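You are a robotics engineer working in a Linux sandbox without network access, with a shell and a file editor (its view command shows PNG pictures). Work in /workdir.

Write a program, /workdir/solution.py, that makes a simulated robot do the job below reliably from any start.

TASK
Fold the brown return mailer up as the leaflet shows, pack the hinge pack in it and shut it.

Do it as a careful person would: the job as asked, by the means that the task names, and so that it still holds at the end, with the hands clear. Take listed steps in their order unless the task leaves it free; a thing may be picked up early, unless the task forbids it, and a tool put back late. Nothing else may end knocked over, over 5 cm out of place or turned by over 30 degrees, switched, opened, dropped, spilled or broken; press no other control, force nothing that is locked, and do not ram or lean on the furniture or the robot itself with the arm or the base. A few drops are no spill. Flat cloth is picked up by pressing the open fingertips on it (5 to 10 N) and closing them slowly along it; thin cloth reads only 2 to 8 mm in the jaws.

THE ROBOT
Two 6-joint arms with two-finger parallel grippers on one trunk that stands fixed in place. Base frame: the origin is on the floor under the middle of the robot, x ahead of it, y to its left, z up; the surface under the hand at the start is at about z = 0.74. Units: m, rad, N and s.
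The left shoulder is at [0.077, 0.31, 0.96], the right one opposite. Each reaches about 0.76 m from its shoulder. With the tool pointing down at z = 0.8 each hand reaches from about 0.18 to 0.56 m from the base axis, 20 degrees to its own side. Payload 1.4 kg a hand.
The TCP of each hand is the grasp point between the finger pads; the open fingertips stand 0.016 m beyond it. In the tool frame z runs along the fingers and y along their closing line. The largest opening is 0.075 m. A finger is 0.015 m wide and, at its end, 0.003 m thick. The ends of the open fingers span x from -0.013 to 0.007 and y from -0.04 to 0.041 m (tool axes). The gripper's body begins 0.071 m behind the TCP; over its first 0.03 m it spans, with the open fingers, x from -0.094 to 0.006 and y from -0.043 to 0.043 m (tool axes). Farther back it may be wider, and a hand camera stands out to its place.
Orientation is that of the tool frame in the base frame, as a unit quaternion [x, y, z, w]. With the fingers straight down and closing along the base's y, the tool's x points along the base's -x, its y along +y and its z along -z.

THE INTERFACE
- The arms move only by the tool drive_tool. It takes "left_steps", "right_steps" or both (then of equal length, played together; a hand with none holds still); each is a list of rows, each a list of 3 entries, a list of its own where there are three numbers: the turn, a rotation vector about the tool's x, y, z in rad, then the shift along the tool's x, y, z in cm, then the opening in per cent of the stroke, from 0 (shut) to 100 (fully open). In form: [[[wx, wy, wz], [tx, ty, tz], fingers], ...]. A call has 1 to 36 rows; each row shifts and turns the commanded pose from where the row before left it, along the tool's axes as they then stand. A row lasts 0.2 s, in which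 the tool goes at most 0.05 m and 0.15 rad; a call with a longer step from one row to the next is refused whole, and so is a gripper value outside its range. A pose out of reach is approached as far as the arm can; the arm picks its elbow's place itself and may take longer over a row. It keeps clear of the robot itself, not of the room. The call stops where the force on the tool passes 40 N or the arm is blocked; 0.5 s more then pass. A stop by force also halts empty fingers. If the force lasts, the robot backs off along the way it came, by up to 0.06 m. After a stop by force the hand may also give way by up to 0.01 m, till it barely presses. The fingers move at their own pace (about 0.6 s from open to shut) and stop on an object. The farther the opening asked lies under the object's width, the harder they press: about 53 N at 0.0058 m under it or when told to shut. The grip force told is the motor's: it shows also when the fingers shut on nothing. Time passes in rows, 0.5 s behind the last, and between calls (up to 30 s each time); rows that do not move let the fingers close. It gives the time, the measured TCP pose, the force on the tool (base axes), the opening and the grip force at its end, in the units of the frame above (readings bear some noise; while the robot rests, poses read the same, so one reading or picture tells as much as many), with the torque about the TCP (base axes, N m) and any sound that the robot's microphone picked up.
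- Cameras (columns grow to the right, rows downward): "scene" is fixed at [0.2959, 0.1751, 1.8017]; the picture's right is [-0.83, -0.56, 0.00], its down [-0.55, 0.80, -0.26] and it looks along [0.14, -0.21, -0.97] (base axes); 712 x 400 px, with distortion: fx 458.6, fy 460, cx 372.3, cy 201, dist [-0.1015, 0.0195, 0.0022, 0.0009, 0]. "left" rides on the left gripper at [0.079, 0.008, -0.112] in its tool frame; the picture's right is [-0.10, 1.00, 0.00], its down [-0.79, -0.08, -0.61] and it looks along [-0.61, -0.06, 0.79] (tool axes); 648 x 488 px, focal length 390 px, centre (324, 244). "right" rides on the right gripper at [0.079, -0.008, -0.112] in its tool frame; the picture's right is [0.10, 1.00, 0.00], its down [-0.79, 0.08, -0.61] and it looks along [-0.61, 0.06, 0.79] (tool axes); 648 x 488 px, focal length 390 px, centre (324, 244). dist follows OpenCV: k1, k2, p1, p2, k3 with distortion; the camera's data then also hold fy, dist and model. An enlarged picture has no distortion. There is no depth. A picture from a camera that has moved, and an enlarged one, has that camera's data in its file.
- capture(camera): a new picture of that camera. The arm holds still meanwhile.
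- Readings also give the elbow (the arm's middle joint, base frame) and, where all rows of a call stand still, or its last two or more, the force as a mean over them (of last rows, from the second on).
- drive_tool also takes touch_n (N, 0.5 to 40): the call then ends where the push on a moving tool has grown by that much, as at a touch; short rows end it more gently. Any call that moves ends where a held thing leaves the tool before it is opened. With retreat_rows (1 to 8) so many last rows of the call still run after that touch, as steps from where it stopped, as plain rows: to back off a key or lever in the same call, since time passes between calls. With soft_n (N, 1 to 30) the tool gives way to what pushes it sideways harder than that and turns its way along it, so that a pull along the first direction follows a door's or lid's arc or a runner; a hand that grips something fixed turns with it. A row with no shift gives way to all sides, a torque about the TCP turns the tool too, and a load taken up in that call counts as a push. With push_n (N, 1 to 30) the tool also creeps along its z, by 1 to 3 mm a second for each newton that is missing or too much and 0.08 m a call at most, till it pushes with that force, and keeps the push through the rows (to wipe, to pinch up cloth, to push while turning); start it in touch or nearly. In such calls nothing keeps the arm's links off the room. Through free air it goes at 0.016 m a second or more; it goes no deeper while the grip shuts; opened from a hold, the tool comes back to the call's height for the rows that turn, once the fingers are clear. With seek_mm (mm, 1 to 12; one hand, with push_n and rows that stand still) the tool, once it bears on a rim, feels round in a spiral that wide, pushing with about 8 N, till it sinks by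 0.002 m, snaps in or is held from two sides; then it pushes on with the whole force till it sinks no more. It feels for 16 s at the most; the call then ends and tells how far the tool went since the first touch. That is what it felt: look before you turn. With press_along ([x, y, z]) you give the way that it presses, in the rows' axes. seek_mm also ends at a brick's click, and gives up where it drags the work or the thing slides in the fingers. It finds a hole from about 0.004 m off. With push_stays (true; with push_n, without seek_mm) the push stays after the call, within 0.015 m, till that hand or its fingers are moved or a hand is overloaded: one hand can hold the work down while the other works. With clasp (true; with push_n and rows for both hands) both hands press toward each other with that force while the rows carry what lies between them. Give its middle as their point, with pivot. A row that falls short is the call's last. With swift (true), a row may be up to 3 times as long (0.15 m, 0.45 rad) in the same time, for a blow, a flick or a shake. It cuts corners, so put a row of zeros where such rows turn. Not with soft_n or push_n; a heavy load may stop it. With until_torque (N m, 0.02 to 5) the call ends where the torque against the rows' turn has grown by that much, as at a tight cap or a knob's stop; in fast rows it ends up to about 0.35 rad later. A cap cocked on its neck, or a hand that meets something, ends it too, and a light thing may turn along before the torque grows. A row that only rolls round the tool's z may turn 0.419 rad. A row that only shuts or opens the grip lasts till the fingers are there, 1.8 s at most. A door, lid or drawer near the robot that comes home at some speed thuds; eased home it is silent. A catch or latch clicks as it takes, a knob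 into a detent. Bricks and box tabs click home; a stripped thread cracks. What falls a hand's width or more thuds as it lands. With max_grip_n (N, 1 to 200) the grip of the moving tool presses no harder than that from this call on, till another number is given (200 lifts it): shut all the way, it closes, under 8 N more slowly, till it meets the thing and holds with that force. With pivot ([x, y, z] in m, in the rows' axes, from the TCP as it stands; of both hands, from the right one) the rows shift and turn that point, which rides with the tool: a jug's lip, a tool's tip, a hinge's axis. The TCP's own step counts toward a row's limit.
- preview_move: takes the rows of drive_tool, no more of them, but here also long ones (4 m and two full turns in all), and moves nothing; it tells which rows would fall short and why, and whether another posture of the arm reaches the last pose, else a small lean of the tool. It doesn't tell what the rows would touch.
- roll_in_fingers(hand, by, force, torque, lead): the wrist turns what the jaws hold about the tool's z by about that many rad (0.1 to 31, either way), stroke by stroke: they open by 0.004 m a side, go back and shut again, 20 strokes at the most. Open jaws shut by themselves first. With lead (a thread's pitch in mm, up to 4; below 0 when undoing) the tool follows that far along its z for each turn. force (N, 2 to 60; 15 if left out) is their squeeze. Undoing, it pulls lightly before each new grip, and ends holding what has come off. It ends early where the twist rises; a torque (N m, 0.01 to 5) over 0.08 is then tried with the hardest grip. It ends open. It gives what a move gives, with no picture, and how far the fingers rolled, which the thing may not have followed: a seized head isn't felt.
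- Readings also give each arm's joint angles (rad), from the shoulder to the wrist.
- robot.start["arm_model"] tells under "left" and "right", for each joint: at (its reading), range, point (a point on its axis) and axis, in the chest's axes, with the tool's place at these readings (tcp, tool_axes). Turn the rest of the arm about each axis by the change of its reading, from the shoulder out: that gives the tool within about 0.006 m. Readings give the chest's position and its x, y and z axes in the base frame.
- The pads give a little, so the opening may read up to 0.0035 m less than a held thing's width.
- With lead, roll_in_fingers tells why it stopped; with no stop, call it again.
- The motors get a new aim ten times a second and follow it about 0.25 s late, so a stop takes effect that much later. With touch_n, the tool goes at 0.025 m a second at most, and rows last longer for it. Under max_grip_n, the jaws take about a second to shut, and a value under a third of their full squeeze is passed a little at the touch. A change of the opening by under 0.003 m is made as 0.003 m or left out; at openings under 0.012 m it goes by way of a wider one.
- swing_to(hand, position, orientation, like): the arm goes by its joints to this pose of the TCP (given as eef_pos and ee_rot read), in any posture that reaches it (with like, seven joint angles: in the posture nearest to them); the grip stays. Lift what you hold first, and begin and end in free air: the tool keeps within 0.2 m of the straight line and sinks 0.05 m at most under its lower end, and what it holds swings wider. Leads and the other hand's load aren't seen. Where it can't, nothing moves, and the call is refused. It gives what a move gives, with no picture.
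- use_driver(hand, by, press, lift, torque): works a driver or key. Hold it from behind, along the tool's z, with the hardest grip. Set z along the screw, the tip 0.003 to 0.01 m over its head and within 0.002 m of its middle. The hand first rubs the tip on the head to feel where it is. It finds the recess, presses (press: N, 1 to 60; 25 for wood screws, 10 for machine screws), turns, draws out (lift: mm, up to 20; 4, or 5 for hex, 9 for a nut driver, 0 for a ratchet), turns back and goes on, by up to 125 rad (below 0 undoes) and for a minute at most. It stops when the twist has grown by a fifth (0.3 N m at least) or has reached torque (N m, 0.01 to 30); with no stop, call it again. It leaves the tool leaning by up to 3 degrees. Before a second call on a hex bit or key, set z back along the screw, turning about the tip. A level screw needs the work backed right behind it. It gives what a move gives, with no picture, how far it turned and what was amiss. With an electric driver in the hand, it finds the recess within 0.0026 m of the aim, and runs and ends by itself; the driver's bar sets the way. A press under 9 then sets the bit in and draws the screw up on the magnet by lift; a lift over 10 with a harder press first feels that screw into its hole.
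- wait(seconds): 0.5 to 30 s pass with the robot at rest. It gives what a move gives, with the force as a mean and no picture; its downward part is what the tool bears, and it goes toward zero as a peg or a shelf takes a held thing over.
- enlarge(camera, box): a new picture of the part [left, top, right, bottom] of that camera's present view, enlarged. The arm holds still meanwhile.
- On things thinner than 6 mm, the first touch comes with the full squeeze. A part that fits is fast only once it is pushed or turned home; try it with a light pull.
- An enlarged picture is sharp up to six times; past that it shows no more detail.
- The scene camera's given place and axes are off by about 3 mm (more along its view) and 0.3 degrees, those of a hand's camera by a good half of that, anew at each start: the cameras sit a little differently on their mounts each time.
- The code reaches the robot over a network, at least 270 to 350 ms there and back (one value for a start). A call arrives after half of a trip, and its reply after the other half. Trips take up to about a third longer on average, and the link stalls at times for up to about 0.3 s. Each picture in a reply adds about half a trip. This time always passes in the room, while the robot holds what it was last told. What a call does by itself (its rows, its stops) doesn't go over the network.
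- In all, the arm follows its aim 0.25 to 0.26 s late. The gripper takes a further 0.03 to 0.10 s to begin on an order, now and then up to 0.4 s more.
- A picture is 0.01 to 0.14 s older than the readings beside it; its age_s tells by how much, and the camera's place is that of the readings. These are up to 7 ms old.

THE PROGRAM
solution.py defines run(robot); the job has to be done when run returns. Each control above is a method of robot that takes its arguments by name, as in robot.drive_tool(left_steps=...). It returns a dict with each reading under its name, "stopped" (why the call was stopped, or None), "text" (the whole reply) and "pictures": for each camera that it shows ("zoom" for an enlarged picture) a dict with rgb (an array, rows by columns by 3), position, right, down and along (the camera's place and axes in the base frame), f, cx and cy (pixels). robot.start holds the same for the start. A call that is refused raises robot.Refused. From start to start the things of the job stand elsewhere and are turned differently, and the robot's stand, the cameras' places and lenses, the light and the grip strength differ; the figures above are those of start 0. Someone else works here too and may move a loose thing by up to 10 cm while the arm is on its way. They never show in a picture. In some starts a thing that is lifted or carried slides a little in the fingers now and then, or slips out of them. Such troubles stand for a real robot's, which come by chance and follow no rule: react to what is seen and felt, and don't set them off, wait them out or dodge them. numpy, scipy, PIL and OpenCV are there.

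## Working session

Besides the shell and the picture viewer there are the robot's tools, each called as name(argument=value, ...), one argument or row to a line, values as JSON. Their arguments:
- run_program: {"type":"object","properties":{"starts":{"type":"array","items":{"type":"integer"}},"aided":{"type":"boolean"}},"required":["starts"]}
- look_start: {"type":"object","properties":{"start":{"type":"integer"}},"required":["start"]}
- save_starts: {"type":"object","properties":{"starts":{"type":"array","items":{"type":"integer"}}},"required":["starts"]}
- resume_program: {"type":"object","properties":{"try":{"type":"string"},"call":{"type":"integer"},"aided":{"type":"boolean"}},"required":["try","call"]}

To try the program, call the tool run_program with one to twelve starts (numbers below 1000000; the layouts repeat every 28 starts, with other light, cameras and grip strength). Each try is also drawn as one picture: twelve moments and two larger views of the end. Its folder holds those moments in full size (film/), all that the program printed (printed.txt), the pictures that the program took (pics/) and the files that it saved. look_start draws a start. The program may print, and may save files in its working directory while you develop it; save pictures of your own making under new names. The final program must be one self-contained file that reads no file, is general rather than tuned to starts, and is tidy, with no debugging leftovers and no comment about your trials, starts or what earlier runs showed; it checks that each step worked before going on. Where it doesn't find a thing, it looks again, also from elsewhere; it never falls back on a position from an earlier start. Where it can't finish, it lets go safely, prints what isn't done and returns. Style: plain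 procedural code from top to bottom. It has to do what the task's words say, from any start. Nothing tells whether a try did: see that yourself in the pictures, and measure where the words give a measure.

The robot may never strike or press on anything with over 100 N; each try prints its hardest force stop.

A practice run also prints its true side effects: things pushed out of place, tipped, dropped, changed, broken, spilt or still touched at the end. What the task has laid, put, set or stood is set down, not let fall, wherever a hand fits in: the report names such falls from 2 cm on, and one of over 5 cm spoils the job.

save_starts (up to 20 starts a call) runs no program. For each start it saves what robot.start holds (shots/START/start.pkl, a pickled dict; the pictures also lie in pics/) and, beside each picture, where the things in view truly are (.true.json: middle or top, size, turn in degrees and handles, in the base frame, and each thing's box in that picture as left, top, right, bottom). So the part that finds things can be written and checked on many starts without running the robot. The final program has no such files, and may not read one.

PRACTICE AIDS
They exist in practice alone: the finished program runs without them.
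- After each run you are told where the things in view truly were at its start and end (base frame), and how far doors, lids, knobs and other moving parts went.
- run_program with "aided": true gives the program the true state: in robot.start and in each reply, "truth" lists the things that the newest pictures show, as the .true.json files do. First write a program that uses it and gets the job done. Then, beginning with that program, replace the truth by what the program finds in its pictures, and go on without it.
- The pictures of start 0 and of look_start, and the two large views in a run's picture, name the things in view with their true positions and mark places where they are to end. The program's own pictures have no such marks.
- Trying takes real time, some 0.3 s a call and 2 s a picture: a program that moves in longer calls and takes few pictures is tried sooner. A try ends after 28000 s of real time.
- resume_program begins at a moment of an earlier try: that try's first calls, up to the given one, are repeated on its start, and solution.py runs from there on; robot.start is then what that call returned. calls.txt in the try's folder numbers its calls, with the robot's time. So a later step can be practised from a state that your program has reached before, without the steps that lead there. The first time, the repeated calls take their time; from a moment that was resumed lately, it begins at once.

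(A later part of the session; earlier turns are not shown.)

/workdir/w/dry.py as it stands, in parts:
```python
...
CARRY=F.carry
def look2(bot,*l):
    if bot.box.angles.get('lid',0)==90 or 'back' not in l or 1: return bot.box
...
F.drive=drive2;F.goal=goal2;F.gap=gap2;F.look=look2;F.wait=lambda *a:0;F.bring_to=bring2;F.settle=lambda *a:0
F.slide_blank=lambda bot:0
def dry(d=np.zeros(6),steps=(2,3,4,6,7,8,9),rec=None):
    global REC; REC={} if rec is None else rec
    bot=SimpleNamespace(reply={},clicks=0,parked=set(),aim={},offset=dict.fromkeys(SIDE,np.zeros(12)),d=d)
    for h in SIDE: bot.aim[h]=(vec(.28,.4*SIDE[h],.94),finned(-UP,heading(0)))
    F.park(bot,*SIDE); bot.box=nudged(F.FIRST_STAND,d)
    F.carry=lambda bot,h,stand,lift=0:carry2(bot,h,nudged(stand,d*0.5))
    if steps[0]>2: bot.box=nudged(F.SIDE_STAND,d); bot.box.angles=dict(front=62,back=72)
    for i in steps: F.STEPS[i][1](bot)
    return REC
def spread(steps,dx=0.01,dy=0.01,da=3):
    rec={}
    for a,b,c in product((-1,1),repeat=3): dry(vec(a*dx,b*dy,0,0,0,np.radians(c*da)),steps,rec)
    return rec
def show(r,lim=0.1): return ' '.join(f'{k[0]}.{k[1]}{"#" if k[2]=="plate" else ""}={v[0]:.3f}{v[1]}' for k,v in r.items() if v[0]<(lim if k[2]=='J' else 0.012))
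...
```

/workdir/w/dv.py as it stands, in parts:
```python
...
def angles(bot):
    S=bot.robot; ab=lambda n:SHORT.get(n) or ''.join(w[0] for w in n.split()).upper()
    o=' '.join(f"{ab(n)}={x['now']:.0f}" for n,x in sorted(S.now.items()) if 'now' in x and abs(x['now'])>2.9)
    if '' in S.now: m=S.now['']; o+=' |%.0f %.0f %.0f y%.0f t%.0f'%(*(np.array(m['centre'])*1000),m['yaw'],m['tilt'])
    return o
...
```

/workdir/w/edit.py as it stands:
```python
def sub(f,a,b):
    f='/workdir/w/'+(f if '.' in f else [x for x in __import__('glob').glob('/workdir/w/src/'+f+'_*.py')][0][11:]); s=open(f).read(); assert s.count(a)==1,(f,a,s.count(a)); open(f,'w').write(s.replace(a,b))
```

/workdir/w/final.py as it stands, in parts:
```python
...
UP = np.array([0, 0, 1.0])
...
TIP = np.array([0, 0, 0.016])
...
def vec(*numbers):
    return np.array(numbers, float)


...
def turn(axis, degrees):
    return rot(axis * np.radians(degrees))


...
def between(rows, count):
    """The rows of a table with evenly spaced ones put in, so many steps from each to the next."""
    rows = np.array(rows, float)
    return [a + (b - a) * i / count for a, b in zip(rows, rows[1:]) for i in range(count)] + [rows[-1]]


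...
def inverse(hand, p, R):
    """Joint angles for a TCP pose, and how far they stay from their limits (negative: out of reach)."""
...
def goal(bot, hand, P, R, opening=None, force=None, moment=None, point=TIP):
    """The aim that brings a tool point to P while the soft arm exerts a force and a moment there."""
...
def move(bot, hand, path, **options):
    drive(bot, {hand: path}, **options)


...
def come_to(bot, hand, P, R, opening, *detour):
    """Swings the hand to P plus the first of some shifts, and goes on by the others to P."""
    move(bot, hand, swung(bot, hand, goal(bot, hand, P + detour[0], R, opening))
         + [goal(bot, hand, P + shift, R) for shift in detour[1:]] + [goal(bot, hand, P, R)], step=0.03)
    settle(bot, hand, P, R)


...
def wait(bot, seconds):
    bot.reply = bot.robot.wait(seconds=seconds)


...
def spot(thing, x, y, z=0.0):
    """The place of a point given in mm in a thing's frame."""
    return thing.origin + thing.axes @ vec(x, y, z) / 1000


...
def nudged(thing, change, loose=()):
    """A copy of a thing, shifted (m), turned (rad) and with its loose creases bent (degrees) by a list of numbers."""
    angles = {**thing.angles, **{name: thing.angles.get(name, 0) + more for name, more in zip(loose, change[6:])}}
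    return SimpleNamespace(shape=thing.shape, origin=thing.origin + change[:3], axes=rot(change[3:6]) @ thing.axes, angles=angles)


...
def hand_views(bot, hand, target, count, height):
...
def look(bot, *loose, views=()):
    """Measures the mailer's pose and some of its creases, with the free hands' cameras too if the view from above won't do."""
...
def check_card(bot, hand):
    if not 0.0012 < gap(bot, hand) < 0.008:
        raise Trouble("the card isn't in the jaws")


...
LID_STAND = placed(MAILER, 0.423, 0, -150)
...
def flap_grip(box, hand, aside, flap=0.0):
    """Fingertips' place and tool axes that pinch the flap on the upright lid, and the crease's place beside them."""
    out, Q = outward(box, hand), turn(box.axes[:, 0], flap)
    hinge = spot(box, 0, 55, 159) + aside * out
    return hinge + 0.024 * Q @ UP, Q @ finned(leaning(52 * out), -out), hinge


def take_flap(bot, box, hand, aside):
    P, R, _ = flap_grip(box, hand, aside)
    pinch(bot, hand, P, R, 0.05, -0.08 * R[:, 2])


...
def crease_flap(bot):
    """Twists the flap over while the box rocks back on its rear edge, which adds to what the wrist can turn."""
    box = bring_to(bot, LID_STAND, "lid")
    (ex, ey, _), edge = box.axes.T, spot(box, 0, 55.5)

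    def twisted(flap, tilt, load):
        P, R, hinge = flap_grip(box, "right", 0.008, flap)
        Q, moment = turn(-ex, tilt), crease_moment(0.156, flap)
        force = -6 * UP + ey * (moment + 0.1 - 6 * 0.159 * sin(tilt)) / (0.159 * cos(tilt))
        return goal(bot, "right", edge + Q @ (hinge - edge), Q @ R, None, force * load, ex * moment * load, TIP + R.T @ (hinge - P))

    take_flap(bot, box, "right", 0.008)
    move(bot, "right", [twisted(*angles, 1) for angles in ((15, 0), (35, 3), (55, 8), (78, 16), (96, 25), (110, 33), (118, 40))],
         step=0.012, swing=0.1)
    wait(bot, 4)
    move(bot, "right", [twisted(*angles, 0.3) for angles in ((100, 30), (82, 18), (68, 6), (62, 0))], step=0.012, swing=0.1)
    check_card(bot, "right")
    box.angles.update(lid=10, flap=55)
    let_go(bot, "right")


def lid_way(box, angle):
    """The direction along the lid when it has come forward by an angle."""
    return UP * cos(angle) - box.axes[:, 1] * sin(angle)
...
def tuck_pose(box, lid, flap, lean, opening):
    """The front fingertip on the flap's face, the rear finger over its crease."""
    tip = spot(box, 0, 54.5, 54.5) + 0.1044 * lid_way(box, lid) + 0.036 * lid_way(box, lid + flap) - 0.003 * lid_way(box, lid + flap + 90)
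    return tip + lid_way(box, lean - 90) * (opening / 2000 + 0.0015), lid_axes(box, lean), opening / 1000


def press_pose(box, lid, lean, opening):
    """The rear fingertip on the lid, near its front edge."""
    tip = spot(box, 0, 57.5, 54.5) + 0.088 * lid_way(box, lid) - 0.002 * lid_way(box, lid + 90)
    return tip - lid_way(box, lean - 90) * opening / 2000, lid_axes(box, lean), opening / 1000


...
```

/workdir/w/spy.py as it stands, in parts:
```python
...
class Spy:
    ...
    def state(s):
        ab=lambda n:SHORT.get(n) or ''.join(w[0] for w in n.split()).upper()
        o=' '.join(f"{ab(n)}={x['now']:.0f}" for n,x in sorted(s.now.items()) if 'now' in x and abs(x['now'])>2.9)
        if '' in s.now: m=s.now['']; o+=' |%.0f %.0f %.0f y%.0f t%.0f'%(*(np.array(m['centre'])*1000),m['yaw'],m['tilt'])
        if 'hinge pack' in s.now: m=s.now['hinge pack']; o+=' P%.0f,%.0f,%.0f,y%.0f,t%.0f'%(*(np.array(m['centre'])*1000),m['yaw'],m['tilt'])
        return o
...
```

```bash
cd /workdir; sed -n '/def .*flap/,$p' w/lid.py | cut -c1-200 | tail -n +121; sed -E 's/ (L|R)(BE|FE|IW|OW|WT|LW)=[0-9]+//g; s/ (B|F)=(8[89]|9[01])//g' runs/061_start24/log.txt | cut -c1-150 | awk 'NR<=26 || NR%3==0' | head -44
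```

```text
    note(bot, "eased", hand)


LEAD_LIMIT = vec(10, 10, 8, 3.5, 3.5, 1.0) / STIFFNESS


def follow(bot, poses, leads, gain=0.8):
    """One step to poses (place, axes, opening), given by hand; leads gathers what the soft joints have to be aimed beyond them."""
    wanted = {hand: inverse(hand, *goal(bot, hand, P, R)[:2])[0] for hand, (P, R, _) in poses.items()}
    drive(bot, {hand: [(*forward(hand, np.clip(q + leads[hand], LOW + 0.02, HIGH - 0.02)), poses[hand][2])] for hand, q in wanted.items()},
          step=0.015, swing=0.1, holding=False)
    for hand, q in wanted.items():
        leads[hand] = np.clip(leads[hand] + gain * (q - joints(bot, hand)), -LEAD_LIMIT, LEAD_LIMIT)


def flap_pose(box, lid, flap, lean, opening, reach=36):
    """The front fingertip on the flap's face, the rear finger over its crease."""
    ex, ey, _ = box.axes.T
    e = lambda angle: UP * cos(angle) - ey * sin(angle)
    tip = spot(box, 0, 54.5, 54.5) + 0.1044 * e(lid) + reach / 1000 * e(lid + flap) - 0.003 * e(lid + flap + 90)
    R = finned(-e(lean) - 0.3 * ex, -ex)
    return tip + e(lean - 90) * (opening / 2000 + 0.0015), R, opening / 1000


def lid_pose(box, lid, lean, opening):
    """The rear fingertip on the lid, near its front edge."""
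    ex, ey, _ = box.axes.T
    e = lambda angle: UP * cos(angle) - ey * sin(angle)
    tip = spot(box, 0, 54.5, 54.5) + 0.088 * e(lid) - 0.002 * e(lid + 90)
    return tip - e(lean - 90) * opening / 2000, finned(-e(lean) - 0.3 * ex, -ex), opening / 1000


def stop_pose(box):
    ex, ey, _ = box.axes.T
    lean = 48 * ey + 22 * ex
    return spot(box, 0, 58, 44), finned(leaning(np.linalg.norm(lean), lean), -ex), 0


TUCK_PATH = vec((14, 54, 14, 48), (20, 70, 14, 48), (28, 88, 18, 46), (38, 104, 28, 40), (48, 112, 42, 36), (57, 114, 50, 33), (66, 111, 52, 33))


def between(path, count):
    return [a + (b - a) * i / count for a, b in zip(path, path[1:]) for i in range(count)] + [path[-1]]


def shut_lid(bot, box):
    ex, ey, _ = box.axes.T
    P, R, opening = flap_pose(box, *TUCK_PATH[0])
    S, Q, _ = stop_pose(box)
    drive(bot, {"left": swung(bot, "left", goal(bot, "left", P + 0.045 * UP - 0.01 * ey, R, opening)) + [goal(bot, "left", P + 0.018 * UP, R)],
                "right": swung(bot, "right", goal(bot, "right", S + 0.06 * ey + 0.04 * UP, Q, 0)) + [goal(bot, "right", S + 0.01 * ey, Q)]}, step=0.03)
    leads = {hand: np.zeros(6) for hand in SIDE}
    for away in (0.014, 0.009, 0.004):
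        follow(bot, {"left": (P + away * UP, R, opening), "right": (S + away / 2 * ey, Q, 0)}, leads)
    note(bot, "ready", "left", "right")
    for i, state in enumerate(between(TUCK_PATH, 4)):
        P, R, opening = flap_pose(box, *state)
        P = P + ey * np.clip((where(bot, "right")[0] - S) @ ey, 0, 0.008)
        follow(bot, {"left": (P, R, opening), "right": (S, Q, 0)}, leads)
        note(bot, f"{I(state[:2])} miss {I(box.axes.T @ (P - where(bot, 'left')[0]) * 1000)}", "left", "right")
    press_lid(bot, box, leads)


def press_lid(bot, box, leads):
    ex, ey, _ = box.axes.T
    S, Q, _ = stop_pose(box)
    for state in between(vec((68, 52, 30), (72, 48, 30), (74, 36, 33), (77, 24, 38), (84, 18, 41), (93, 15, 41), (94, 15, 41)), 2):
        P, R, opening = lid_pose(box, *state)
        follow(bot, {"left": (P + 0.003 * ey, R, opening), "right": (S, Q, 0)}, leads)
        note(bot, f"{I(state[:2])} miss {I(box.axes.T @ (P - where(bot, 'left')[0]) * 1000)}", "left", "right")
    move(bot, "left", [slack(bot, "left"), slack(bot, "left", 0.03 * UP)], step=0.008)
    note(bot, "up", "left")
    move(bot, "right", [slack(bot, "right"), slack(bot, "right", 0.03 * ey), slack(bot, "right", 0.05 * ey + 0.05 * UP)])
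    move(bot, "left", [slack(bot, "left", 0.06 * UP)])
    park(bot, "left", "right")
    note(bot, "shut")
resumed 295 584.8 584.8
[297] (68 52) miss (-1 1 5) l(1 -36 73) f(-3 8 -4) g30 r(-0 58 44) f(-2 -2 -1) g0 Lid=68 Flap=109 |408 -22 741 y-151 t0
[298] (70 50) miss (-1 1 6) l(1 -38 69) f(-1 8 0) g30 r(0 58 44) f(-1 -3 -1) g0 Lid=72 Flap=105 |408 -22 741 y-151 t0
[299] (72 48) miss (-1 -1 3) l(1 -38 70) f(-0 6 -1) g30 r(0 58 44) f(-1 -3 -1) g0 Lid=71 Flap=104 |408 -22 741 y-151 t0
[300] (73 42) miss (0 -3 1) l(-0 -38 70) f(-1 7 1) g30 r(-0 58 44) f(-1 -2 -1) g0 Lid=71 Flap=102 |408 -21 741 y-151 t0
[301] (74 36) miss (-1 -5 -0) l(1 -38 71) f(0 5 2) g33 r(2 55 44) f(-4 0 -1) g0 Lid=69 Flap=103 |407 -19 741 y-151 t0
[302] (76 30) miss (-1 -5 -4) l(1 -41 73) f(-3 10 0) g36 r(2 53 45) f(-4 1 -1) g0 Lid=69 Flap=103 |406 -16 741 y-152 t0
[303] (77 24) miss (-0 -5 -4) l(0 -43 72) f(-3 12 -0) g39 r(2 53 46) f(-4 2 -1) g0 Lid=69 Flap=103 |405 -16 741 y-152 t0
[304] (80 21) miss (1 -9 -8) l(-1 -41 72) f(-4 13 -2) g39 r(1 54 46) f(-6 4 -1) g0 Lid=70 Flap=102 |405 -16 741 y-152 t0
[305] (84 18) miss (2 -7 -3) l(-2 -45 62) f(-3 10 -3) g42 r(-1 57 46) f(-0 1 -0) g0 Lid=77 Flap=100 |405 -16 741 y-152 t0
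[306] (88 16) miss (1 -6 -2) l(-1 -47 55) f(-4 13 -2) g42 r(-1 57 45) f(1 -0 -0) g0 Lid=83 Flap=96 |405 -16 741 y-152 t0
[307] (93 15) miss (1 -6 -2) l(-1 -47 48) f(-3 12 -3) g42 r(-0 57 44) f(3 -1 -0) g0 Lid=89 Flap=91 |405 -16 741 y-152 t0
[308] (94 15) miss (1 -6 -1) l(-1 -48 47) f(-2 10 -3) g42 r(1 59 43) f(0 -0 -0) g0 Lid=89 Flap=90 |405 -16 741 y-152 t0
[309] (94 15) miss (1 -6 -2) l(-1 -48 47) f(-2 7 -4) g42 r(1 59 43) f(1 -1 -0) g0 Lid=90 Flap=90 |405 -16 741 y-152 t0
[310] up l(0 -51 76) f(-2 8 1) g42 Lid=90 Flap=90 |405 -16 741 y-152 t0
[313] shut Lid=90 Flap=90 |405 -16 741 y-152 t0
[314] later Lid=90 Flap=90 |405 -16 741 y-152 t0
[315] later Lid=90 Flap=90 |405 -16 741 y-152 t0
```

```bash
cd /workdir; sed -E 's/ (L|R)(BE|FE|IW|OW|WT|LW)=[0-9]+//g; s/ (B|F)=(8[89]|9[01])//g; s/ r\(.*g0//' runs/060_start24/log.txt | cut -c1-120 | head -32
```

```text
resumed 265 549.0 549.0
[270] ready l(-0 22 183) f(-5 19 6) g48 Lid=13 Flap=51 |403 -18 741 y-150 t0
[271] (14 54) miss (0 1 2) l(-0 24 177) f(-5 21 6) g48 Lid=14 Flap=54 |403 -18 741 y-150 t0
[272] (16 58) miss (1 -3 2) l(-1 21 172) f(-1 7 2) g48 Lid=16 Flap=58 |403 -18 741 y-150 t0
[273] (17 62) miss (-1 -3 0) l(1 17 170) f(-2 7 3) g48 Lid=18 Flap=58 |403 -18 741 y-150 t0
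[274] (18 66) miss (0 -1 -0) l(-0 11 166) f(-4 12 4) g48 Lid=20 Flap=58 |403 -18 741 y-150 t0
[275] (20 70) miss (-0 1 -0) l(0 7 162) f(-4 14 5) g48 Lid=22 Flap=60 |403 -18 741 y-150 t0
[276] (22 74) miss (-1 -0 -2) l(1 4 159) f(-4 12 3) g48 Lid=24 Flap=64 |403 -18 741 y-150 t0
[277] (24 79) miss (-0 1 -1) l(0 -0 152) f(-4 14 3) g48 Lid=26 Flap=70 |403 -18 741 y-150 t0
[278] (26 84) miss (-1 1 -1) l(1 -2 147) f(-4 13 2) g48 Lid=27 Flap=77 |403 -18 741 y-150 t0
[279] (28 88) miss (-1 1 -1) l(1 -5 142) f(-5 14 2) g45 Lid=28 Flap=82 |403 -18 741 y-150 t0
[280] (30 92) miss (-1 -0 -1) l(1 -8 137) f(-3 9 -1) g45 Lid=30 Flap=87 |403 -18 741 y-150 t0
[281] (33 96) miss (-1 -1 -2) l(1 -10 132) f(-4 6 -3) g42 Lid=32 Flap=93 |403 -18 741 y-150 t0
[282] (36 100) miss (-1 -0 1) l(1 -13 125) f(-3 3 -4) g42 Lid=36 Flap=96 |405 -20 741 y-150 t0
[283] (38 104) miss (-0 3 3) l(0 -18 117) f(-4 8 -2) g39 Lid=40 Flap=100 |405 -20 741 y-150 t0
[284] (40 106) miss (-1 1 2) l(1 -19 115) f(-3 4 -3) g39 Lid=43 Flap=101 |407 -21 741 y-150 t0
[285] (43 108) miss (0 1 1) l(-0 -21 112) f(-2 5 -4) g39 Lid=44 Flap=102 |407 -21 741 y-150 t0
[286] (46 110) miss (1 1 1) l(-1 -22 108) f(-3 6 -3) g36 Lid=46 Flap=106 |408 -22 741 y-151 t0
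[287] (48 112) miss (1 0 -2) l(-1 -22 106) f(-4 10 -4) g36 Lid=46 Flap=109 |409 -22 741 y-151 t0
[288] (50 112) miss (1 -3 -4) l(-1 -21 105) f(-5 9 -6) g36 Lid=43 Flap=112 |409 -22 741 y-151 t0
[289] (52 113) miss (2 -3 -4) l(-2 -22 101) f(-3 9 -5) g34 Lid=46 Flap=116 |409 -22 741 y-151 t0
[290] (55 114) miss (2 -3 -2) l(-2 -24 96) f(-1 6 -5) g34 Lid=49 Flap=117 |409 -22 741 y-151 t0
[291] (57 114) miss (2 -2 -1) l(-2 -26 91) f(-1 5 -4) g34 Lid=53 Flap=117 |409 -22 741 y-151 t0
[292] (59 113) miss (2 -1 -2) l(-2 -29 88) f(-1 4 -6) g34 Lid=55 Flap=115 |409 -22 741 y-151 t0
[293] (62 112) miss (-0 0 1) l(0 -32 81) f(-2 4 -5) g34 Lid=60 Flap=112 |409 -22 741 y-151 t0
[294] (64 112) miss (-1 2 3) l(1 -35 76) f(-2 5 -4) g34 Lid=65 Flap=109 |408 -22 741 y-151 t0
[295] (66 111) miss (-1 1 0) l(1 -35 75) f(-4 7 -6) g34 Lid=65 Flap=109 |408 -22 741 y-151 t0
```

View /workdir/runs/070_start24/fit_457.jpg

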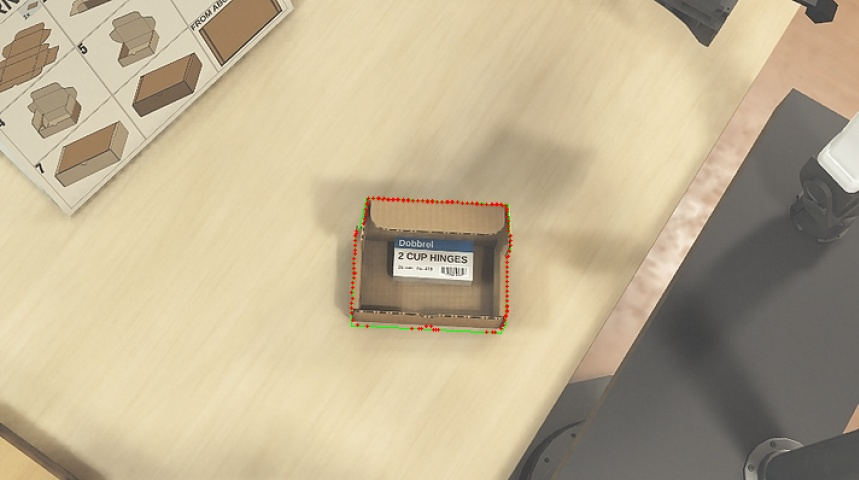

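```bash
cd /workdir/w; python3 - <<'E'
from edit import sub
sub('f','''TUCK_PATH = ((14, 54, 14, 48), (20, 70, 14, 48), (28, 88, 18, 46), (38, 104, 28, 40), (48, 112, 42, 36), (57, 114, 50, 33), (66, 111, 52, 33))''',
'''TUCK_PATH = ((-4, 68, 10, 48), (8, 76, 12, 48), (20, 82, 14, 48), (28, 90, 18, 46), (38, 104, 28, 40), (48, 112, 42, 36),
             (57, 114, 50, 33), (66, 111, 52, 33))''')
sub('f','box.angles.update(lid=10, flap=55)','box.angles.update(lid=0, flap=60)')
sub('f','''    P, R, opening = tuck_pose(box, *TUCK_PATH[0])
    come_to(bot, "right", stop + 0.004 * ey, Q, 0, 0.06 * ey + 0.04 * UP)
    come_to(bot, "left", P + 0.014 * UP, R, opening, 0.035 * UP - 0.01 * ey)
    path = ([(P + height * UP, R, opening) for height in (0.009, 0.004)] + [tuck_pose(box, *state) for state in between(TUCK_PATH, 4)]
            + [press_pose(box, *state) for state in between(PRESS_PATH, 2)])
''','''    states = [state for state in between(TUCK_PATH, 4) if state[0] >= min(box.angles["lid"] - 2, 57)]
    states = [(states[0][0], flap, *states[0][2:]) for flap in np.arange(32, states[0][1], 9)] + states
    path = [tuck_pose(box, *state) for state in states] + [press_pose(box, *state) for state in between(PRESS_PATH, 2)]
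    come_to(bot, "right", stop + 0.004 * ey, Q, 0, 0.06 * ey + 0.04 * UP)
    come_to(bot, "left", *path[0], 0.035 * UP - 0.01 * ey)
''')
sub('f','''    box.angles.update(lid=90, flap=90)
    if look(bot, "lid").angles["lid"] < 80:
''','''    box.angles.update(lid=55, flap=90)
    if look(bot, "lid", "flap", views=hand_views(bot, "right", spot(box, 0, 0, 70), 2, 0.24)).angles["lid"] < 74:
''')
E
./sol "'070_start24',9"
```

```text
(no output)
```

resume_program(
  try="070_start24",
  call=446,
  aided=true,
)

```text
start 24: the program ran to its end; ended at 926 s after 14 calls; force stops 0; side effects: none; picture: runs/071_start24/film.png
truly, at the start (base frame, m): brown return mailer middle [0.449, -0.07, 0.741], turned 175.0 degrees; hinge pack middle [0.574, 0.25, 0.753], turned -89.0 degrees; brown return mailer inside top [0.448, -0.074, 0.743], turned 175.0 degrees; brown return mailer right back ear middle [0.328, -0.138, 0.741], turned to 0.0 degrees (shut 90.0, open 0.0); brown return mailer right lid wing middle [0.333, -0.221, 0.741], turned to 0.0 degrees (shut 90.0, open 0.0); brown return mailer right wall top middle [0.3, -0.056, 0.741], turned to 0.0 degrees (shut 90.0, open 0.0); brown return mailer right outer wall middle [0.329, -0.059, 0.741], turned to -0.0 degrees (shut 90.0, open 0.0); brown return mailer right inner wall middle [0.27, -0.053, 0.741], turned to 0.0 degrees (shut 90.0, open 0.0); brown return mailer back wall middle [0.441, -0.151, 0.741], turned to -0.0 degrees (shut 90.0, open 0.0); brown return mailer lid middle [0.434, -0.229, 0.741], turned to -0.0 degrees (shut 90.0, open 0.0); brown return mailer right front ear middle [0.343, 0.019, 0.741], turned to -0.0 degrees (shut 90.0, open 0.0); brown return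 mailer tuck flap middle [0.427, -0.304, 0.741], turned to -0.0 degrees (shut 90.0, open 0.0); brown return mailer front wall middle [0.456, 0.01, 0.741], turned to 0.0 degrees (shut 90.0, open 0.0); brown return mailer left lid wing middle [0.534, -0.24, 0.741], turned to 0.0 degrees (shut 90.0, open 0.0); brown return mailer left back ear middle [0.554, -0.16, 0.741], turned to 0.0 degrees (shut 90.0, open 0.0); brown return mailer left outer wall middle [0.568, -0.082, 0.741], turned to -0.0 degrees (shut 90.0, open 0.0)
truly, at the end (base frame, m): brown return mailer middle [0.417, 0.001, 0.741], turned -150.0 degrees; hinge pack middle [0.426, -0.025, 0.756], turned -150.0 degrees; brown return mailer inside top [0.419, -0.003, 0.743], turned -150.0 degrees; brown return mailer back wall middle [0.445, -0.046, 0.768], turned to 89.9 degrees (shut 90.0, open 0.0); brown return mailer lid middle [0.445, -0.047, 0.847], turned to -0.4 degrees (shut 90.0, open 0.0); brown return mailer right back ear middle [0.355, -0.071, 0.767], turned to 89.5 degrees (shut 90.0, open 0.0); brown return mailer right lid wing middle [0.363, -0.073, 0.848], turned to 83.1 degrees (shut 90.0, open 0.0); brown return mailer right inner wall middle [0.343, -0.043, 0.77], turned to 98.6 degrees (shut 90.0, open 0.0); brown return mailer right wall top middle [0.339, -0.045, 0.795], turned to 80.5 degrees (shut 90.0, open 0.0); brown return mailer left lid wing middle [0.508, 0.012, 0.848], turned to 84.0 degrees (shut 90.0, open 0.0); brown return mailer right outer wall middle [0.337, -0.047, 0.768], turned to 89.5 degrees (shut 90.0, open 0.0); brown return mailer left inner wall middle [0.492, 0.044, 0.77], turned to 98.7 degrees (shut 90.0, open 0.0); brown return mailer left wall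 top middle [0.495, 0.046, 0.795], turned to 80.4 degrees (shut 90.0, open 0.0); brown return mailer tuck flap middle [0.435, -0.029, 0.909], turned to 65.7 degrees (shut 90.0, open 0.0); brown return mailer left outer wall middle [0.498, 0.048, 0.768], turned to 89.5 degrees (shut 90.0, open 0.0); brown return mailer front wall middle [0.39, 0.047, 0.768], turned to 89.8 degrees (shut 90.0, open 0.0)
truly, parts that move: brown return mailer right back ear turns from 90 (shut) to 0 (open) degrees: 0 at the start, 0 to 89.5 on the way, 89.5 at the end; brown return mailer right lid wing turns from 90 (shut) to 0 (open) degrees: 0 at the start, -1.4 to 140.9 on the way, 83.1 at the end; brown return mailer right wall top turns from 90 (shut) to 0 (open) degrees: 0 at the start, 0 to 80.5 on the way, 80.5 at the end; brown return mailer right outer wall turns from 90 (shut) to 0 (open) degrees: -0 at the start, -0 to 89.6 on the way, 89.5 at the end; brown return mailer right inner wall turns from 90 (shut) to 0 (open) degrees: 0 at the start, 0 to 99.4 on the way, 98.6 at the end; brown return mailer back wall turns from 90 (shut) to 0 (open) degrees: -0 at the start, -0 to 90.6 on the way, 89.9 at the end; brown return mailer lid turns from 90 (shut) to 0 (open) degrees: -0 at the start, -1.6 to 3.1 on the way, -0.4 at the end; brown return mailer right front ear turns from 90 (shut) to 0 (open) degrees: -0 at the start, -0 to 89.5 on the way, 89.5 at the end
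TROUBLE 9 the left hand can't reach [ 0.45 -0.05  0.97]
```

```bash
cd /workdir/w; cat > t11.py <<'E'
from final import *
box=nudged(LID_STAND,np.zeros(6)); ey=box.axes[:,1]
for lid,flap in ((-4,32),(-4,45),(-4,68),(8,76),(20,82)):
    print(lid,flap,[ (lean,[round(inverse('left',P+d-R@TIP,R)[1],2) for d in (0*UP,0.02*UP-0.02*ey,0.01*UP-0.05*ey)]) for lean in (10,16,22,28) for P,R,_ in [tuck_pose(box,lid,flap,lean,48)]])
P,R,_=tuck_pose(box,-4,32,10,48); print(np.round(inverse('left',P-R@TIP,R)[0],2),P)
E
python3 t11.py
```

```text
-4 32 [(10, [np.float64(-0.09), np.float64(0.02), np.float64(0.31)]), (16, [np.float64(0.2), np.float64(0.27), np.float64(0.51)]), (22, [np.float64(0.45), np.float64(0.52), np.float64(0.69)]), (28, [np.float64(0.71), np.float64(0.77), np.float64(0.83)])]
-4 45 [(10, [np.float64(0.03), np.float64(0.1), np.float64(0.35)]), (16, [np.float64(0.28), np.float64(0.35), np.float64(0.54)]), (22, [np.float64(0.53), np.float64(0.59), np.float64(0.72)]), (28, [np.float64(0.79), np.float64(0.8), np.float64(0.84)])]
-4 68 [(10, [np.float64(0.16), np.float64(0.24), np.float64(0.43)]), (16, [np.float64(0.41), np.float64(0.48), np.float64(0.6)]), (22, [np.float64(0.66), np.float64(0.68), np.float64(0.77)]), (28, [np.float64(0.81), np.float64(0.82), np.float64(0.85)])]
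8 76 [(10, [np.float64(0.44), np.float64(0.43), np.float64(0.54)]), (16, [np.float64(0.63), np.float64(0.61), np.float64(0.7)]), (22, [np.float64(0.81), np.float64(0.78), np.float64(0.86)]), (28, [np.float64(0.83), np.float64(0.84), np.float64(0.87)])]
20 82 [(10, [np.float64(0.57), np.float64(0.55), np.float64(0.65)]), (16, [np.float64(0.75), np.float64(0.71), np.float64(0.8)]), (22, [np.float64(0.85), np.float64(0.87), np.float64(0.9)]), (28, [np.float64(0.85), np.float64(0.86), np.float64(0.89)])]
[0.74 1.11 0.24 1.54 1.8  1.26] [ 0.45932152 -0.06291072  0.93626824]
```

```bash
cd /workdir/w; python3 - <<'E'
from edit import sub
sub('f','((-4, 68, 10, 48), (8, 76, 12, 48), (20, 82, 14, 48),','((-4, 68, 20, 48), (8, 76, 17, 48), (20, 82, 16, 48),')
sub('f','*path[0], 0.035 * UP - 0.01 * ey)','*path[0], 0.025 * UP - 0.02 * ey)')
sub('f','np.arange(32, states','np.arange(35, states')
E
./sol "'070_start24',9"
```

```text
(no output)
```

resume_program(
  try="070_start24",
  call=446,
  aided=true,
)

```text
start 24: the program ran to its end; ended at 1010 s after 73 calls; force stops 0; side effects: none; picture: runs/072_start24/film.png
truly, at the start (base frame, m): brown return mailer middle [0.449, -0.07, 0.741], turned 175.0 degrees; hinge pack middle [0.574, 0.25, 0.753], turned -89.0 degrees; brown return mailer inside top [0.448, -0.074, 0.743], turned 175.0 degrees; brown return mailer right back ear middle [0.328, -0.138, 0.741], turned to 0.0 degrees (shut 90.0, open 0.0); brown return mailer right lid wing middle [0.333, -0.221, 0.741], turned to 0.0 degrees (shut 90.0, open 0.0); brown return mailer right wall top middle [0.3, -0.056, 0.741], turned to 0.0 degrees (shut 90.0, open 0.0); brown return mailer right outer wall middle [0.329, -0.059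, 0.741], turned to -0.0 degrees (shut 90.0, open 0.0); brown return mailer right inner wall middle [0.27, -0.053, 0.741], turned to 0.0 degrees (shut 90.0, open 0.0); brown return mailer back wall middle [0.441, -0.151, 0.741], turned to -0.0 degrees (shut 90.0, open 0.0); brown return mailer lid middle [0.434, -0.229, 0.741], turned to -0.0 degrees (shut 90.0, open 0.0); brown return mailer right front ear middle [0.343, 0.019, 0.741], turned to -0.0 degrees (shut 90.0, open 0.0); brown return mailer tuck flap middle [0.427, -0.304, 0.741], turned to -0.0 degrees (shut 90.0, open 0.0); brown return mailer front wall middle [0.456, 0.01, 0.741], turned to 0.0 degrees (shut 90.0, open 0.0); brown return mailer left lid wing middle [0.534, -0.24, 0.741], turned to 0.0 degrees (shut 90.0, open 0.0); brown return mailer left back ear middle [0.554, -0.16, 0.741], turned to 0.0 degrees (shut 90.0, open 0.0); brown return mailer left outer wall middle [0.568, -0.082, 0.741], turned to -0.0 degrees (shut 90.0, open 0.0)
truly, at the end (base frame, m): brown return mailer middle [0.415, 0.005, 0.741], turned -150.0 degrees; hinge pack middle [0.424, -0.02, 0.756], turned -150.0 degrees; brown return mailer inside top [0.417, 0.002, 0.743], turned -150.0 degrees; brown return mailer right lid wing middle [0.359, -0.066, 0.848], turned to 83.1 degrees (shut 90.0, open 0.0); brown return mailer right wall top middle [0.337, -0.04, 0.795], turned to 80.0 degrees (shut 90.0, open 0.0); brown return mailer front wall middle [0.388, 0.052, 0.768], turned to 89.9 degrees (shut 90.0, open 0.0); brown return mailer right outer wall middle [0.334, -0.042, 0.768], turned to 89.6 degrees (shut 90.0, open 0.0); brown return mailer lid middle [0.442, -0.04, 0.847], turned to -0.5 degrees (shut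 90.0, open 0.0); brown return mailer right inner wall middle [0.341, -0.038, 0.77], turned to 99.1 degrees (shut 90.0, open 0.0); brown return mailer tuck flap middle [0.43, -0.021, 0.907], turned to 68.2 degrees (shut 90.0, open 0.0); seat cover middle [0.612, -0.619, 0.798], its own corners [[0.482, -0.736, 0.799], [0.73, -0.741, 0.799], [0.737, -0.509, 0.799], [0.489, -0.504, 0.799]], 100% lying open; stool seat board middle [0.61, -0.62, 0.789], turned 0.0 degrees; brown return mailer back wall middle [0.442, -0.041, 0.768], turned to 91.2 degrees (shut 90.0, open 0.0); brown return mailer left wall top middle [0.494, 0.05, 0.795], turned to 80.4 degrees (shut 90.0, open 0.0); brown return mailer left inner wall middle [0.49, 0.048, 0.77], turned to 98.7 degrees (shut 90.0, open 0.0); brown return mailer left outer wall middle [0.496, 0.052, 0.768], turned to 89.6 degrees (shut 90.0, open 0.0)
truly, parts that move: brown return mailer right back ear turns from 90 (shut) to 0 (open) degrees: 0 at the start, 0 to 0 on the way, 0 at the end; brown return mailer right lid wing turns from 90 (shut) to 0 (open) degrees: 0 at the start, 0 to 83.2 on the way, 83.1 at the end; brown return mailer right wall top turns from 90 (shut) to 0 (open) degrees: 0 at the start, 0 to 80 on the way, 80 at the end; brown return mailer right outer wall turns from 90 (shut) to 0 (open) degrees: -0 at the start, -0 to 89.6 on the way, 89.6 at the end; brown return mailer right inner wall turns from 90 (shut) to 0 (open) degrees: 0 at the start, 0 to 99.2 on the way, 99.1 at the end; brown return mailer back wall turns from 90 (shut) to 0 (open) degrees: -0 at the start, -0 to 91.4 on the way, 91.2 at the end; brown return mailer lid turns from 90 (shut) to 0 (open) degrees: -0 at the start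, -0.6 to 11.6 on the way, -0.5 at the end; brown return mailer right front ear turns from 90 (shut) to 0 (open) degrees: -0 at the start, -0 to -0 on the way, -0 at the end
TROUBLE 9 the lid doesn't stay shut
```

```bash
cd /workdir; w/G "072*" "SEEN|trace" 140 's/ (L|R)(BE|FE|IW|OW|WT|LW)=[0-9]+//g; s/ (B|F)=(8[89]|9[01])//g; s/ P4.*//; s/<[a-z_]* / /; s/ r\(.*g0//' | head -34; python3 - <<'E'
import sys; sys.path.insert(0,'w')
from final import *
import glob
print(sorted(glob.glob('runs/072*/film/*')))
E
```

```text
# 072_start24
  SEEN at 409 8 y-151 err -2.1 4.4 y-0.0 sh1.02 n126 lid=-3 flap=55 // Flap=66 
[449] trace r(49 -55 25) f(-5 -1 0) c2 g34 Flap=66 |408 4 741 y-151 t0
[450] trace r(50 -56 25) f(-0 2 0) c3 g34 Flap=66 |408 4 741 y-151 t0
[451] trace r(53 -54 22) f(0 2 1) c2 g34 Flap=66 |408 4 741 y-151 t0
  SEEN at 419 5 y-150 err -2.5 4.3 y-0.1 sh1.00 n133 lid=-4 flap=54 // Flap=66 
[459] trace Flap=66 |418 1 741 y-150 t0
[460] trace Flap=66 |418 1 741 y-150 t0
[462] trace l(1 70 200) f(-8 21 9) c12 g48 Flap=66 |418 1 741 y-150 t0
[463] trace l(-2 71 201) f(-7 21 9) c4 g48 Flap=66 |418 1 741 y-150 t0
[464] trace l(-0 69 200) f(-7 24 10) c3 g48 Flap=66 |418 1 741 y-150 t0
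[465] trace l(-1 69 199) f(-6 19 8) c3 g48 Flap=66 |417 3 741 y-150 t0
[466] trace l(-1 65 190) f(-2 7 4) c10 g48 Flap=66 |417 3 741 y-150 t0
[467] trace l(1 61 193) f(1 -6 -2) c6 g48 Flap=66 |416 5 741 y-150 t0
[468] trace l(-0 56 189) f(-2 5 3) c4 g48 Flap=66 |416 5 741 y-150 t0
[469] trace l(0 55 186) f(-4 9 5) c4 g48 Flap=66 |415 5 741 y-150 t0
[470] trace l(-0 50 185) f(0 -3 -1) c8 g48 Flap=66 |415 5 741 y-150 t0
[471] trace l(1 43 182) f(-1 2 1) c1 g48 Flap=67 |415 5 741 y-150 t0
[472] trace l(0 37 178) f(-3 8 3) c7 g48 Lid=5 Flap=71 |415 5 741 y-150 t0
[473] trace l(0 33 176) f(0 -2 -1) c4 g48 Lid=6 Flap=73 |415 5 741 y-150 t0
[474] trace l(-0 24 170) f(-0 -0 -1) c3 g48 Lid=10 Flap=76 |415 5 741 y-150 t0
[475] trace l(1 19 165) f(-3 5 1) c6 g48 Lid=11 Flap=81 |415 5 741 y-150 t0
[476] trace l(0 13 160) f(-3 3 1) c3 g48 Lid=12 Flap=87 |415 5 741 y-150 t0
[477] trace l(-1 6 154) f(-2 4 1) c6 g48 Lid=4 Flap=86 |415 5 741 y-150 t0
[478] trace l(-1 6 155) f(-0 -3 -3) c5 g48 Lid=4 Flap=82 |415 5 741 y-150 t0
[479] trace l(-1 5 154) f(-1 -2 -4) c5 g48 Lid=4 Flap=82 |415 5 741 y-150 t0
[480] trace l(-1 4 152) f(-3 3 -4) c5 g46 Lid=6 Flap=86 |415 5 741 y-150 t0
[481] trace l(-1 2 148) f(-3 4 -5) c10 g46 Lid=7 Flap=97 |415 5 741 y-150 t0
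[482] trace l(-1 1 146) f(-1 -1 -9) c9 g46 Lid=8 Flap=102 |415 5 741 y-150 t0
[483] trace l(-1 1 142) f(-1 -3 -11) c11 g43 Lid=9 Flap=110 |415 5 741 y-150 t0
[484] trace l(-1 -1 139) f(-1 -2 -13) c12 g43 Lid=10 Flap=114 |415 5 741 y-150 t0
[485] trace l(8 -57 76) f(-5 10 0) c2 g40 Flap=74 |415 5 741 y-150 t0
[486] trace l(0 -37 93) f(-0 0 2) c6 g40 Flap=68 |415 5 741 y-150 t0
[487] trace l(0 -24 107) f(-1 1 3) c3 g37 Flap=68 |415 5 741 y-150 t0
['runs/072_start24/film/00_889s.png', 'runs/072_start24/film/01_889s.png', 'runs/072_start24/film/02_936s.png', 'runs/072_start24/film/03_936s.png', 'runs/072_start24/film/04_936s.png', 'runs/072_start24/film/05_936s.png', 'runs/072_start24/film/06_986s.png', 'runs/072_start24/film/07_986s.png', 'runs/072_start24/film/08_986s.png', 'runs/072_start24/film/09_986s.png', 'runs/072_start24/film/10_1010s.png', 'runs/072_start24/film/11_1010s.png']
```

View /workdir/runs/072_start24/film.png

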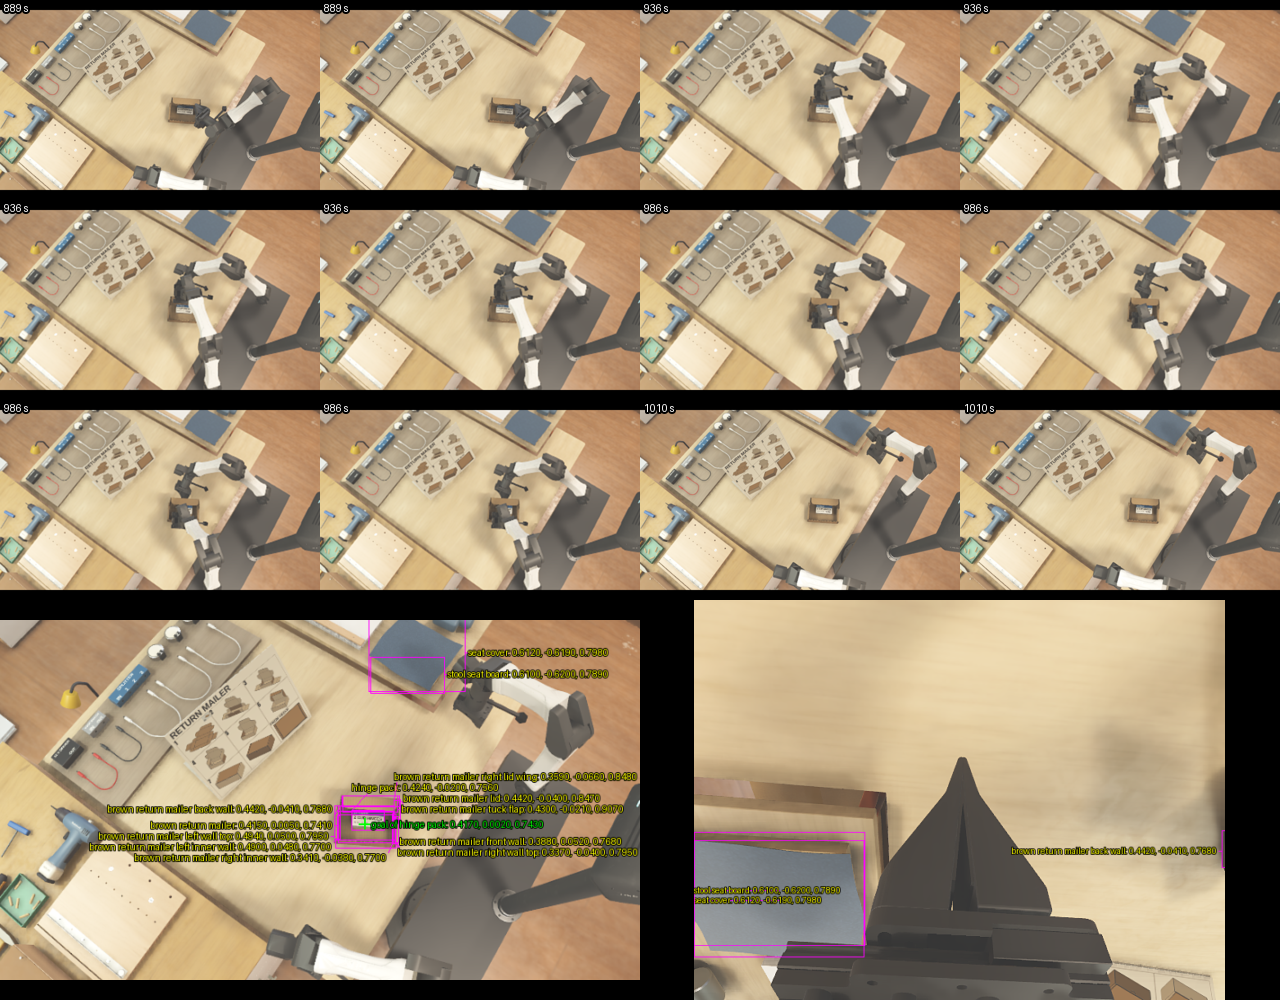

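```bash
cd /workdir/w; python3 - <<'E'
from edit import sub
sub('f','''    check_card(bot, "right")
    box.angles.update(lid=0, flap=60)
''','''    check_card(bot, "right")
    move(bot, "right", [bowed(*state) for state in ((0, 60, 8), (12, 58, 8), (24, 50, 8), (36, 41, 7), (46, 33, 6))], step=0.01, swing=0.1)
    wait(bot, 4)
    move(bot, "right", [bowed(*state) for state in ((34, 44, 2), (22, 55, 0))], step=0.01, swing=0.1)
    check_card(bot, "right")
    box.angles.update(lid=20, flap=58)
''')
sub('f','''    take_flap(bot, box, "right", 0.008)
''','''    def bowed(lid, flap, down):
        P, R, _ = flap_grip(box, "right", 0.008, flap)
        root, Q = spot(box, 0, 55, 54.5), turn(ex, lid)
        return goal(bot, "right", root + Q @ (P - root), Q @ R, None, -UP * down)

    take_flap(bot, box, "right", 0.008)
''')
sub('f','''    """Twists the flap over while the box rocks back on its rear edge, which adds to what the wrist can turn."""
''','''    """Twists the flap over while the box rocks back on its rear edge, which adds to what the wrist can turn.

    Then it bows the lid forward by the flap, so that the lid's crease gives when it is shut.
    """
''')
sub('dry.py','def look2(bot,*l):','def look2(bot,*l,**k):\n    if k: bot.box.angles.update({n:88 for n in l if n!="lid" or "flap" in l})')
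sub('dry.py',"F.slide_blank=lambda bot:0","F.slide_blank=lambda bot:0; F.hand_views=lambda *a:[]")
sub('dry.py',"parked=set(),","parked=set(),adrift=set(),box=None,")
E
./mk; python3 - <<'E'
import sys; sys.path.insert(0,'/workdir/w')
from dry import *
print(show(dry(steps=(8,9)),0.25)); print(show(spread((8,9),0.02,0.02,6),0.15))
E
```

```text
bring-150.r=0.162 twisted.r=0.246-J4 bowed.r=0.242+J5 withdraw.r#=-0.027
park.r#=-0.001 twisted.r=0.107-J4 crease_flap.r#=-0.017 bowed.r=0.118+J5 let_go.r#=0.005 withdraw.r#=-0.054 shut_lid.r=-0.090-J3
```

```bash
cd /workdir/w; python3 - <<'E'
import sys; sys.path.insert(0,'/workdir/w')
from dry import *
for d in ((.014,0,0),(-.02,0,0),(0,.02,0),(0,-.02,0),(0,0,5),(0,0,-5),(.01,.01,4),(.01,.01,-4)):
    print(d,show(dry(vec(d[0],d[1],0,0,0,np.radians(d[2])),(9,)),0.5))
E
```

```text
Traceback (most recent call last):
  File "<stdin>", line 4, in <module>
  File "/workdir/w/dry.py", line 50, in dry
    for i in steps: F.STEPS[i][1](bot)
                    ~~~~~~~~~~~~~^^^^^
  File "/workdir/w/final.py", line 1445, in shut_lid
    states = [state for state in between(TUCK_PATH, 4) if state[0] >= min(box.angles["lid"] - 2, 57)]
                                                                          ~~~~~~~~~~^^^^^^^
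KeyError: 'lid'
```

```bash
cd /workdir/w; sed -i 's/bot.box.angles=dict(front=62,back=72)/bot.box.angles=dict(front=62,back=72,**({"lid":20} if steps[0]==9 else {}))/' dry.py; python3 - <<'E'
import sys; sys.path.insert(0,'/workdir/w')
from dry import *
for d in ((0,0,0),(.014,0,0),(-.02,0,0),(0,.02,0),(0,-.02,0),(0,0,5),(0,0,-5),(.01,.01,4),(.01,.01,-4)):
    print(d,show(dry(vec(d[0],d[1],0,0,0,np.radians(d[2])),(9,)),0.5))
E
```

```text
(0, 0, 0) park.l=0.391+J4 park.r=0.391+J4 bring-150.r=0.162
(0.014, 0, 0) park.l=0.391+J4 park.r=0.391+J4 bring-150.r=0.162 shut_lid.r=0.388+J4
(-0.02, 0, 0) park.l=0.391+J4 park.r=0.391+J4 bring-150.r=0.136 shut_lid.l=0.488+J3
(0, 0.02, 0) park.l=0.391+J4 park.r=0.391+J4 bring-150.r=0.162
(0, -0.02, 0) park.l=0.391+J4 park.r=0.391+J4 bring-150.r=0.162
(0, 0, 5) park.l=0.391+J4 park.r=0.391+J4 bring-150.r=0.162 shut_lid.r=0.246+J4
(0, 0, -5) park.l=0.391+J4 park.r=0.391+J4 bring-150.r=0.162
(0.01, 0.01, 4) park.l=0.391+J4 park.r=0.391+J4 bring-150.r=0.162 shut_lid.r=0.205+J4
(0.01, 0.01, -4) park.l=0.391+J4 park.r=0.391+J4 bring-150.r=0.162
```

```bash
cd /workdir/w; ./sol "'070_start24',8"
```

```text
(no output)
```

resume_program(
  try="070_start24",
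  call=428,
  aided=true,
)

```text
start 24: the program ran to its end; ended at 922 s after 30 calls; force stops 1, the hardest at 42 N; side effects: mailer front is still touched; picture: runs/073_start24/film.png
truly, at the start (base frame, m): brown return mailer middle [0.449, -0.07, 0.741], turned 175.0 degrees; hinge pack middle [0.574, 0.25, 0.753], turned -89.0 degrees; brown return mailer inside top [0.448, -0.074, 0.743], turned 175.0 degrees; brown return mailer right back ear middle [0.328, -0.138, 0.741], turned to 0.0 degrees (shut 90.0, open 0.0); brown return mailer right lid wing middle [0.333, -0.221, 0.741], turned to 0.0 degrees (shut 90.0, open 0.0); brown return mailer right wall top middle [0.3, -0.056, 0.741], turned to 0.0 degrees (shut 90.0, open 0.0); brown return mailer right outer wall middle [0.329, -0.059, 0.741], turned to -0.0 degrees (shut 90.0, open 0.0); brown return mailer right inner wall middle [0.27, -0.053, 0.741], turned to 0.0 degrees (shut 90.0, open 0.0); brown return mailer back wall middle [0.441, -0.151, 0.741], turned to -0.0 degrees (shut 90.0, open 0.0); brown return mailer lid middle [0.434, -0.229, 0.741], turned to -0.0 degrees (shut 90.0, open 0.0); brown return mailer right front ear middle [0.343, 0.019, 0.741], turned to -0.0 degrees (shut 90.0, open 0.0); brown return mailer tuck flap middle [0.427, -0.304, 0.741], turned to -0.0 degrees (shut 90.0, open 0.0); brown return mailer front wall middle [0.456, 0.01, 0.741], turned to 0.0 degrees (shut 90.0, open 0.0); brown return mailer left lid wing middle [0.534, -0.24, 0.741], turned to 0.0 degrees (shut 90.0, open 0.0); brown return mailer left back ear middle [0.554, -0.16, 0.741], turned to 0.0 degrees (shut 90.0, open 0.0); brown return mailer left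 outer wall middle [0.568, -0.082, 0.741], turned to -0.0 degrees (shut 90.0, open 0.0)
truly, at the end (base frame, m): brown return mailer middle [0.438, 0.02, 0.741], turned -163.0 degrees; hinge pack middle [0.441, -0.005, 0.756], turned -164.0 degrees; brown return mailer inside top [0.44, 0.016, 0.743], turned -163.0 degrees; brown return mailer right front ear middle [0.343, 0.024, 0.767], turned to 89.5 degrees (shut 90.0, open 0.0); brown return mailer right wall top middle [0.352, -0.006, 0.795], turned to 80.0 degrees (shut 90.0, open 0.0); brown return mailer right inner wall middle [0.356, -0.005, 0.77], turned to 99.1 degrees (shut 90.0, open 0.0); brown return mailer right outer wall middle [0.349, -0.007, 0.768], turned to 89.6 degrees (shut 90.0, open 0.0); brown return mailer front wall middle [0.423, 0.072, 0.768], turned to 89.1 degrees (shut 90.0, open 0.0); brown return mailer right lid wing middle [0.363, -0.02, 0.837], turned to 83.3 degrees (shut 90.0, open 0.0); brown return mailer right back ear middle [0.361, -0.035, 0.767], turned to 89.5 degrees (shut 90.0, open 0.0); brown return mailer tuck flap middle [0.436, 0.027, 0.893], turned to 66.3 degrees (shut 90.0, open 0.0); brown return mailer lid middle [0.448, -0.013, 0.843], turned to 21.3 degrees (shut 90.0, open 0.0); brown return mailer back wall middle [0.454, -0.031, 0.768], turned to 90.1 degrees (shut 90.0, open 0.0); brown return mailer left wall top middle [0.525, 0.046, 0.795], turned to 80.4 degrees (shut 90.0, open 0.0); brown return mailer left inner wall middle [0.521, 0.045, 0.77], turned to 98.7 degrees (shut 90.0, open 0.0); brown return mailer left lid wing middle [0.524, 0.029, 0.837], turned to 84.1 degrees (shut 90.0, open 0.0)
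truly, parts that move: brown return mailer right back ear turns from 90 (shut) to 0 (open) degrees: 0 at the start, 0 to 89.5 on the way, 89.5 at the end; brown return mailer right lid wing turns from 90 (shut) to 0 (open) degrees: 0 at the start, -1.4 to 140.9 on the way, 83.3 at the end; brown return mailer right wall top turns from 90 (shut) to 0 (open) degrees: 0 at the start, 0 to 80 on the way, 80 at the end; brown return mailer right outer wall turns from 90 (shut) to 0 (open) degrees: -0 at the start, -0 to 89.6 on the way, 89.6 at the end; brown return mailer right inner wall turns from 90 (shut) to 0 (open) degrees: 0 at the start, 0 to 99.4 on the way, 99.1 at the end; brown return mailer back wall turns from 90 (shut) to 0 (open) degrees: -0 at the start, -0 to 91.4 on the way, 90.1 at the end; brown return mailer lid turns from 90 (shut) to 0 (open) degrees: -0 at the start, -1.6 to 43.8 on the way, 21.3 at the end; brown return mailer right front ear turns from 90 (shut) to 0 (open) degrees: -0 at the start, -0 to 89.5 on the way, 89.5 at the end
TROUBLE 9 a move was cut short
```

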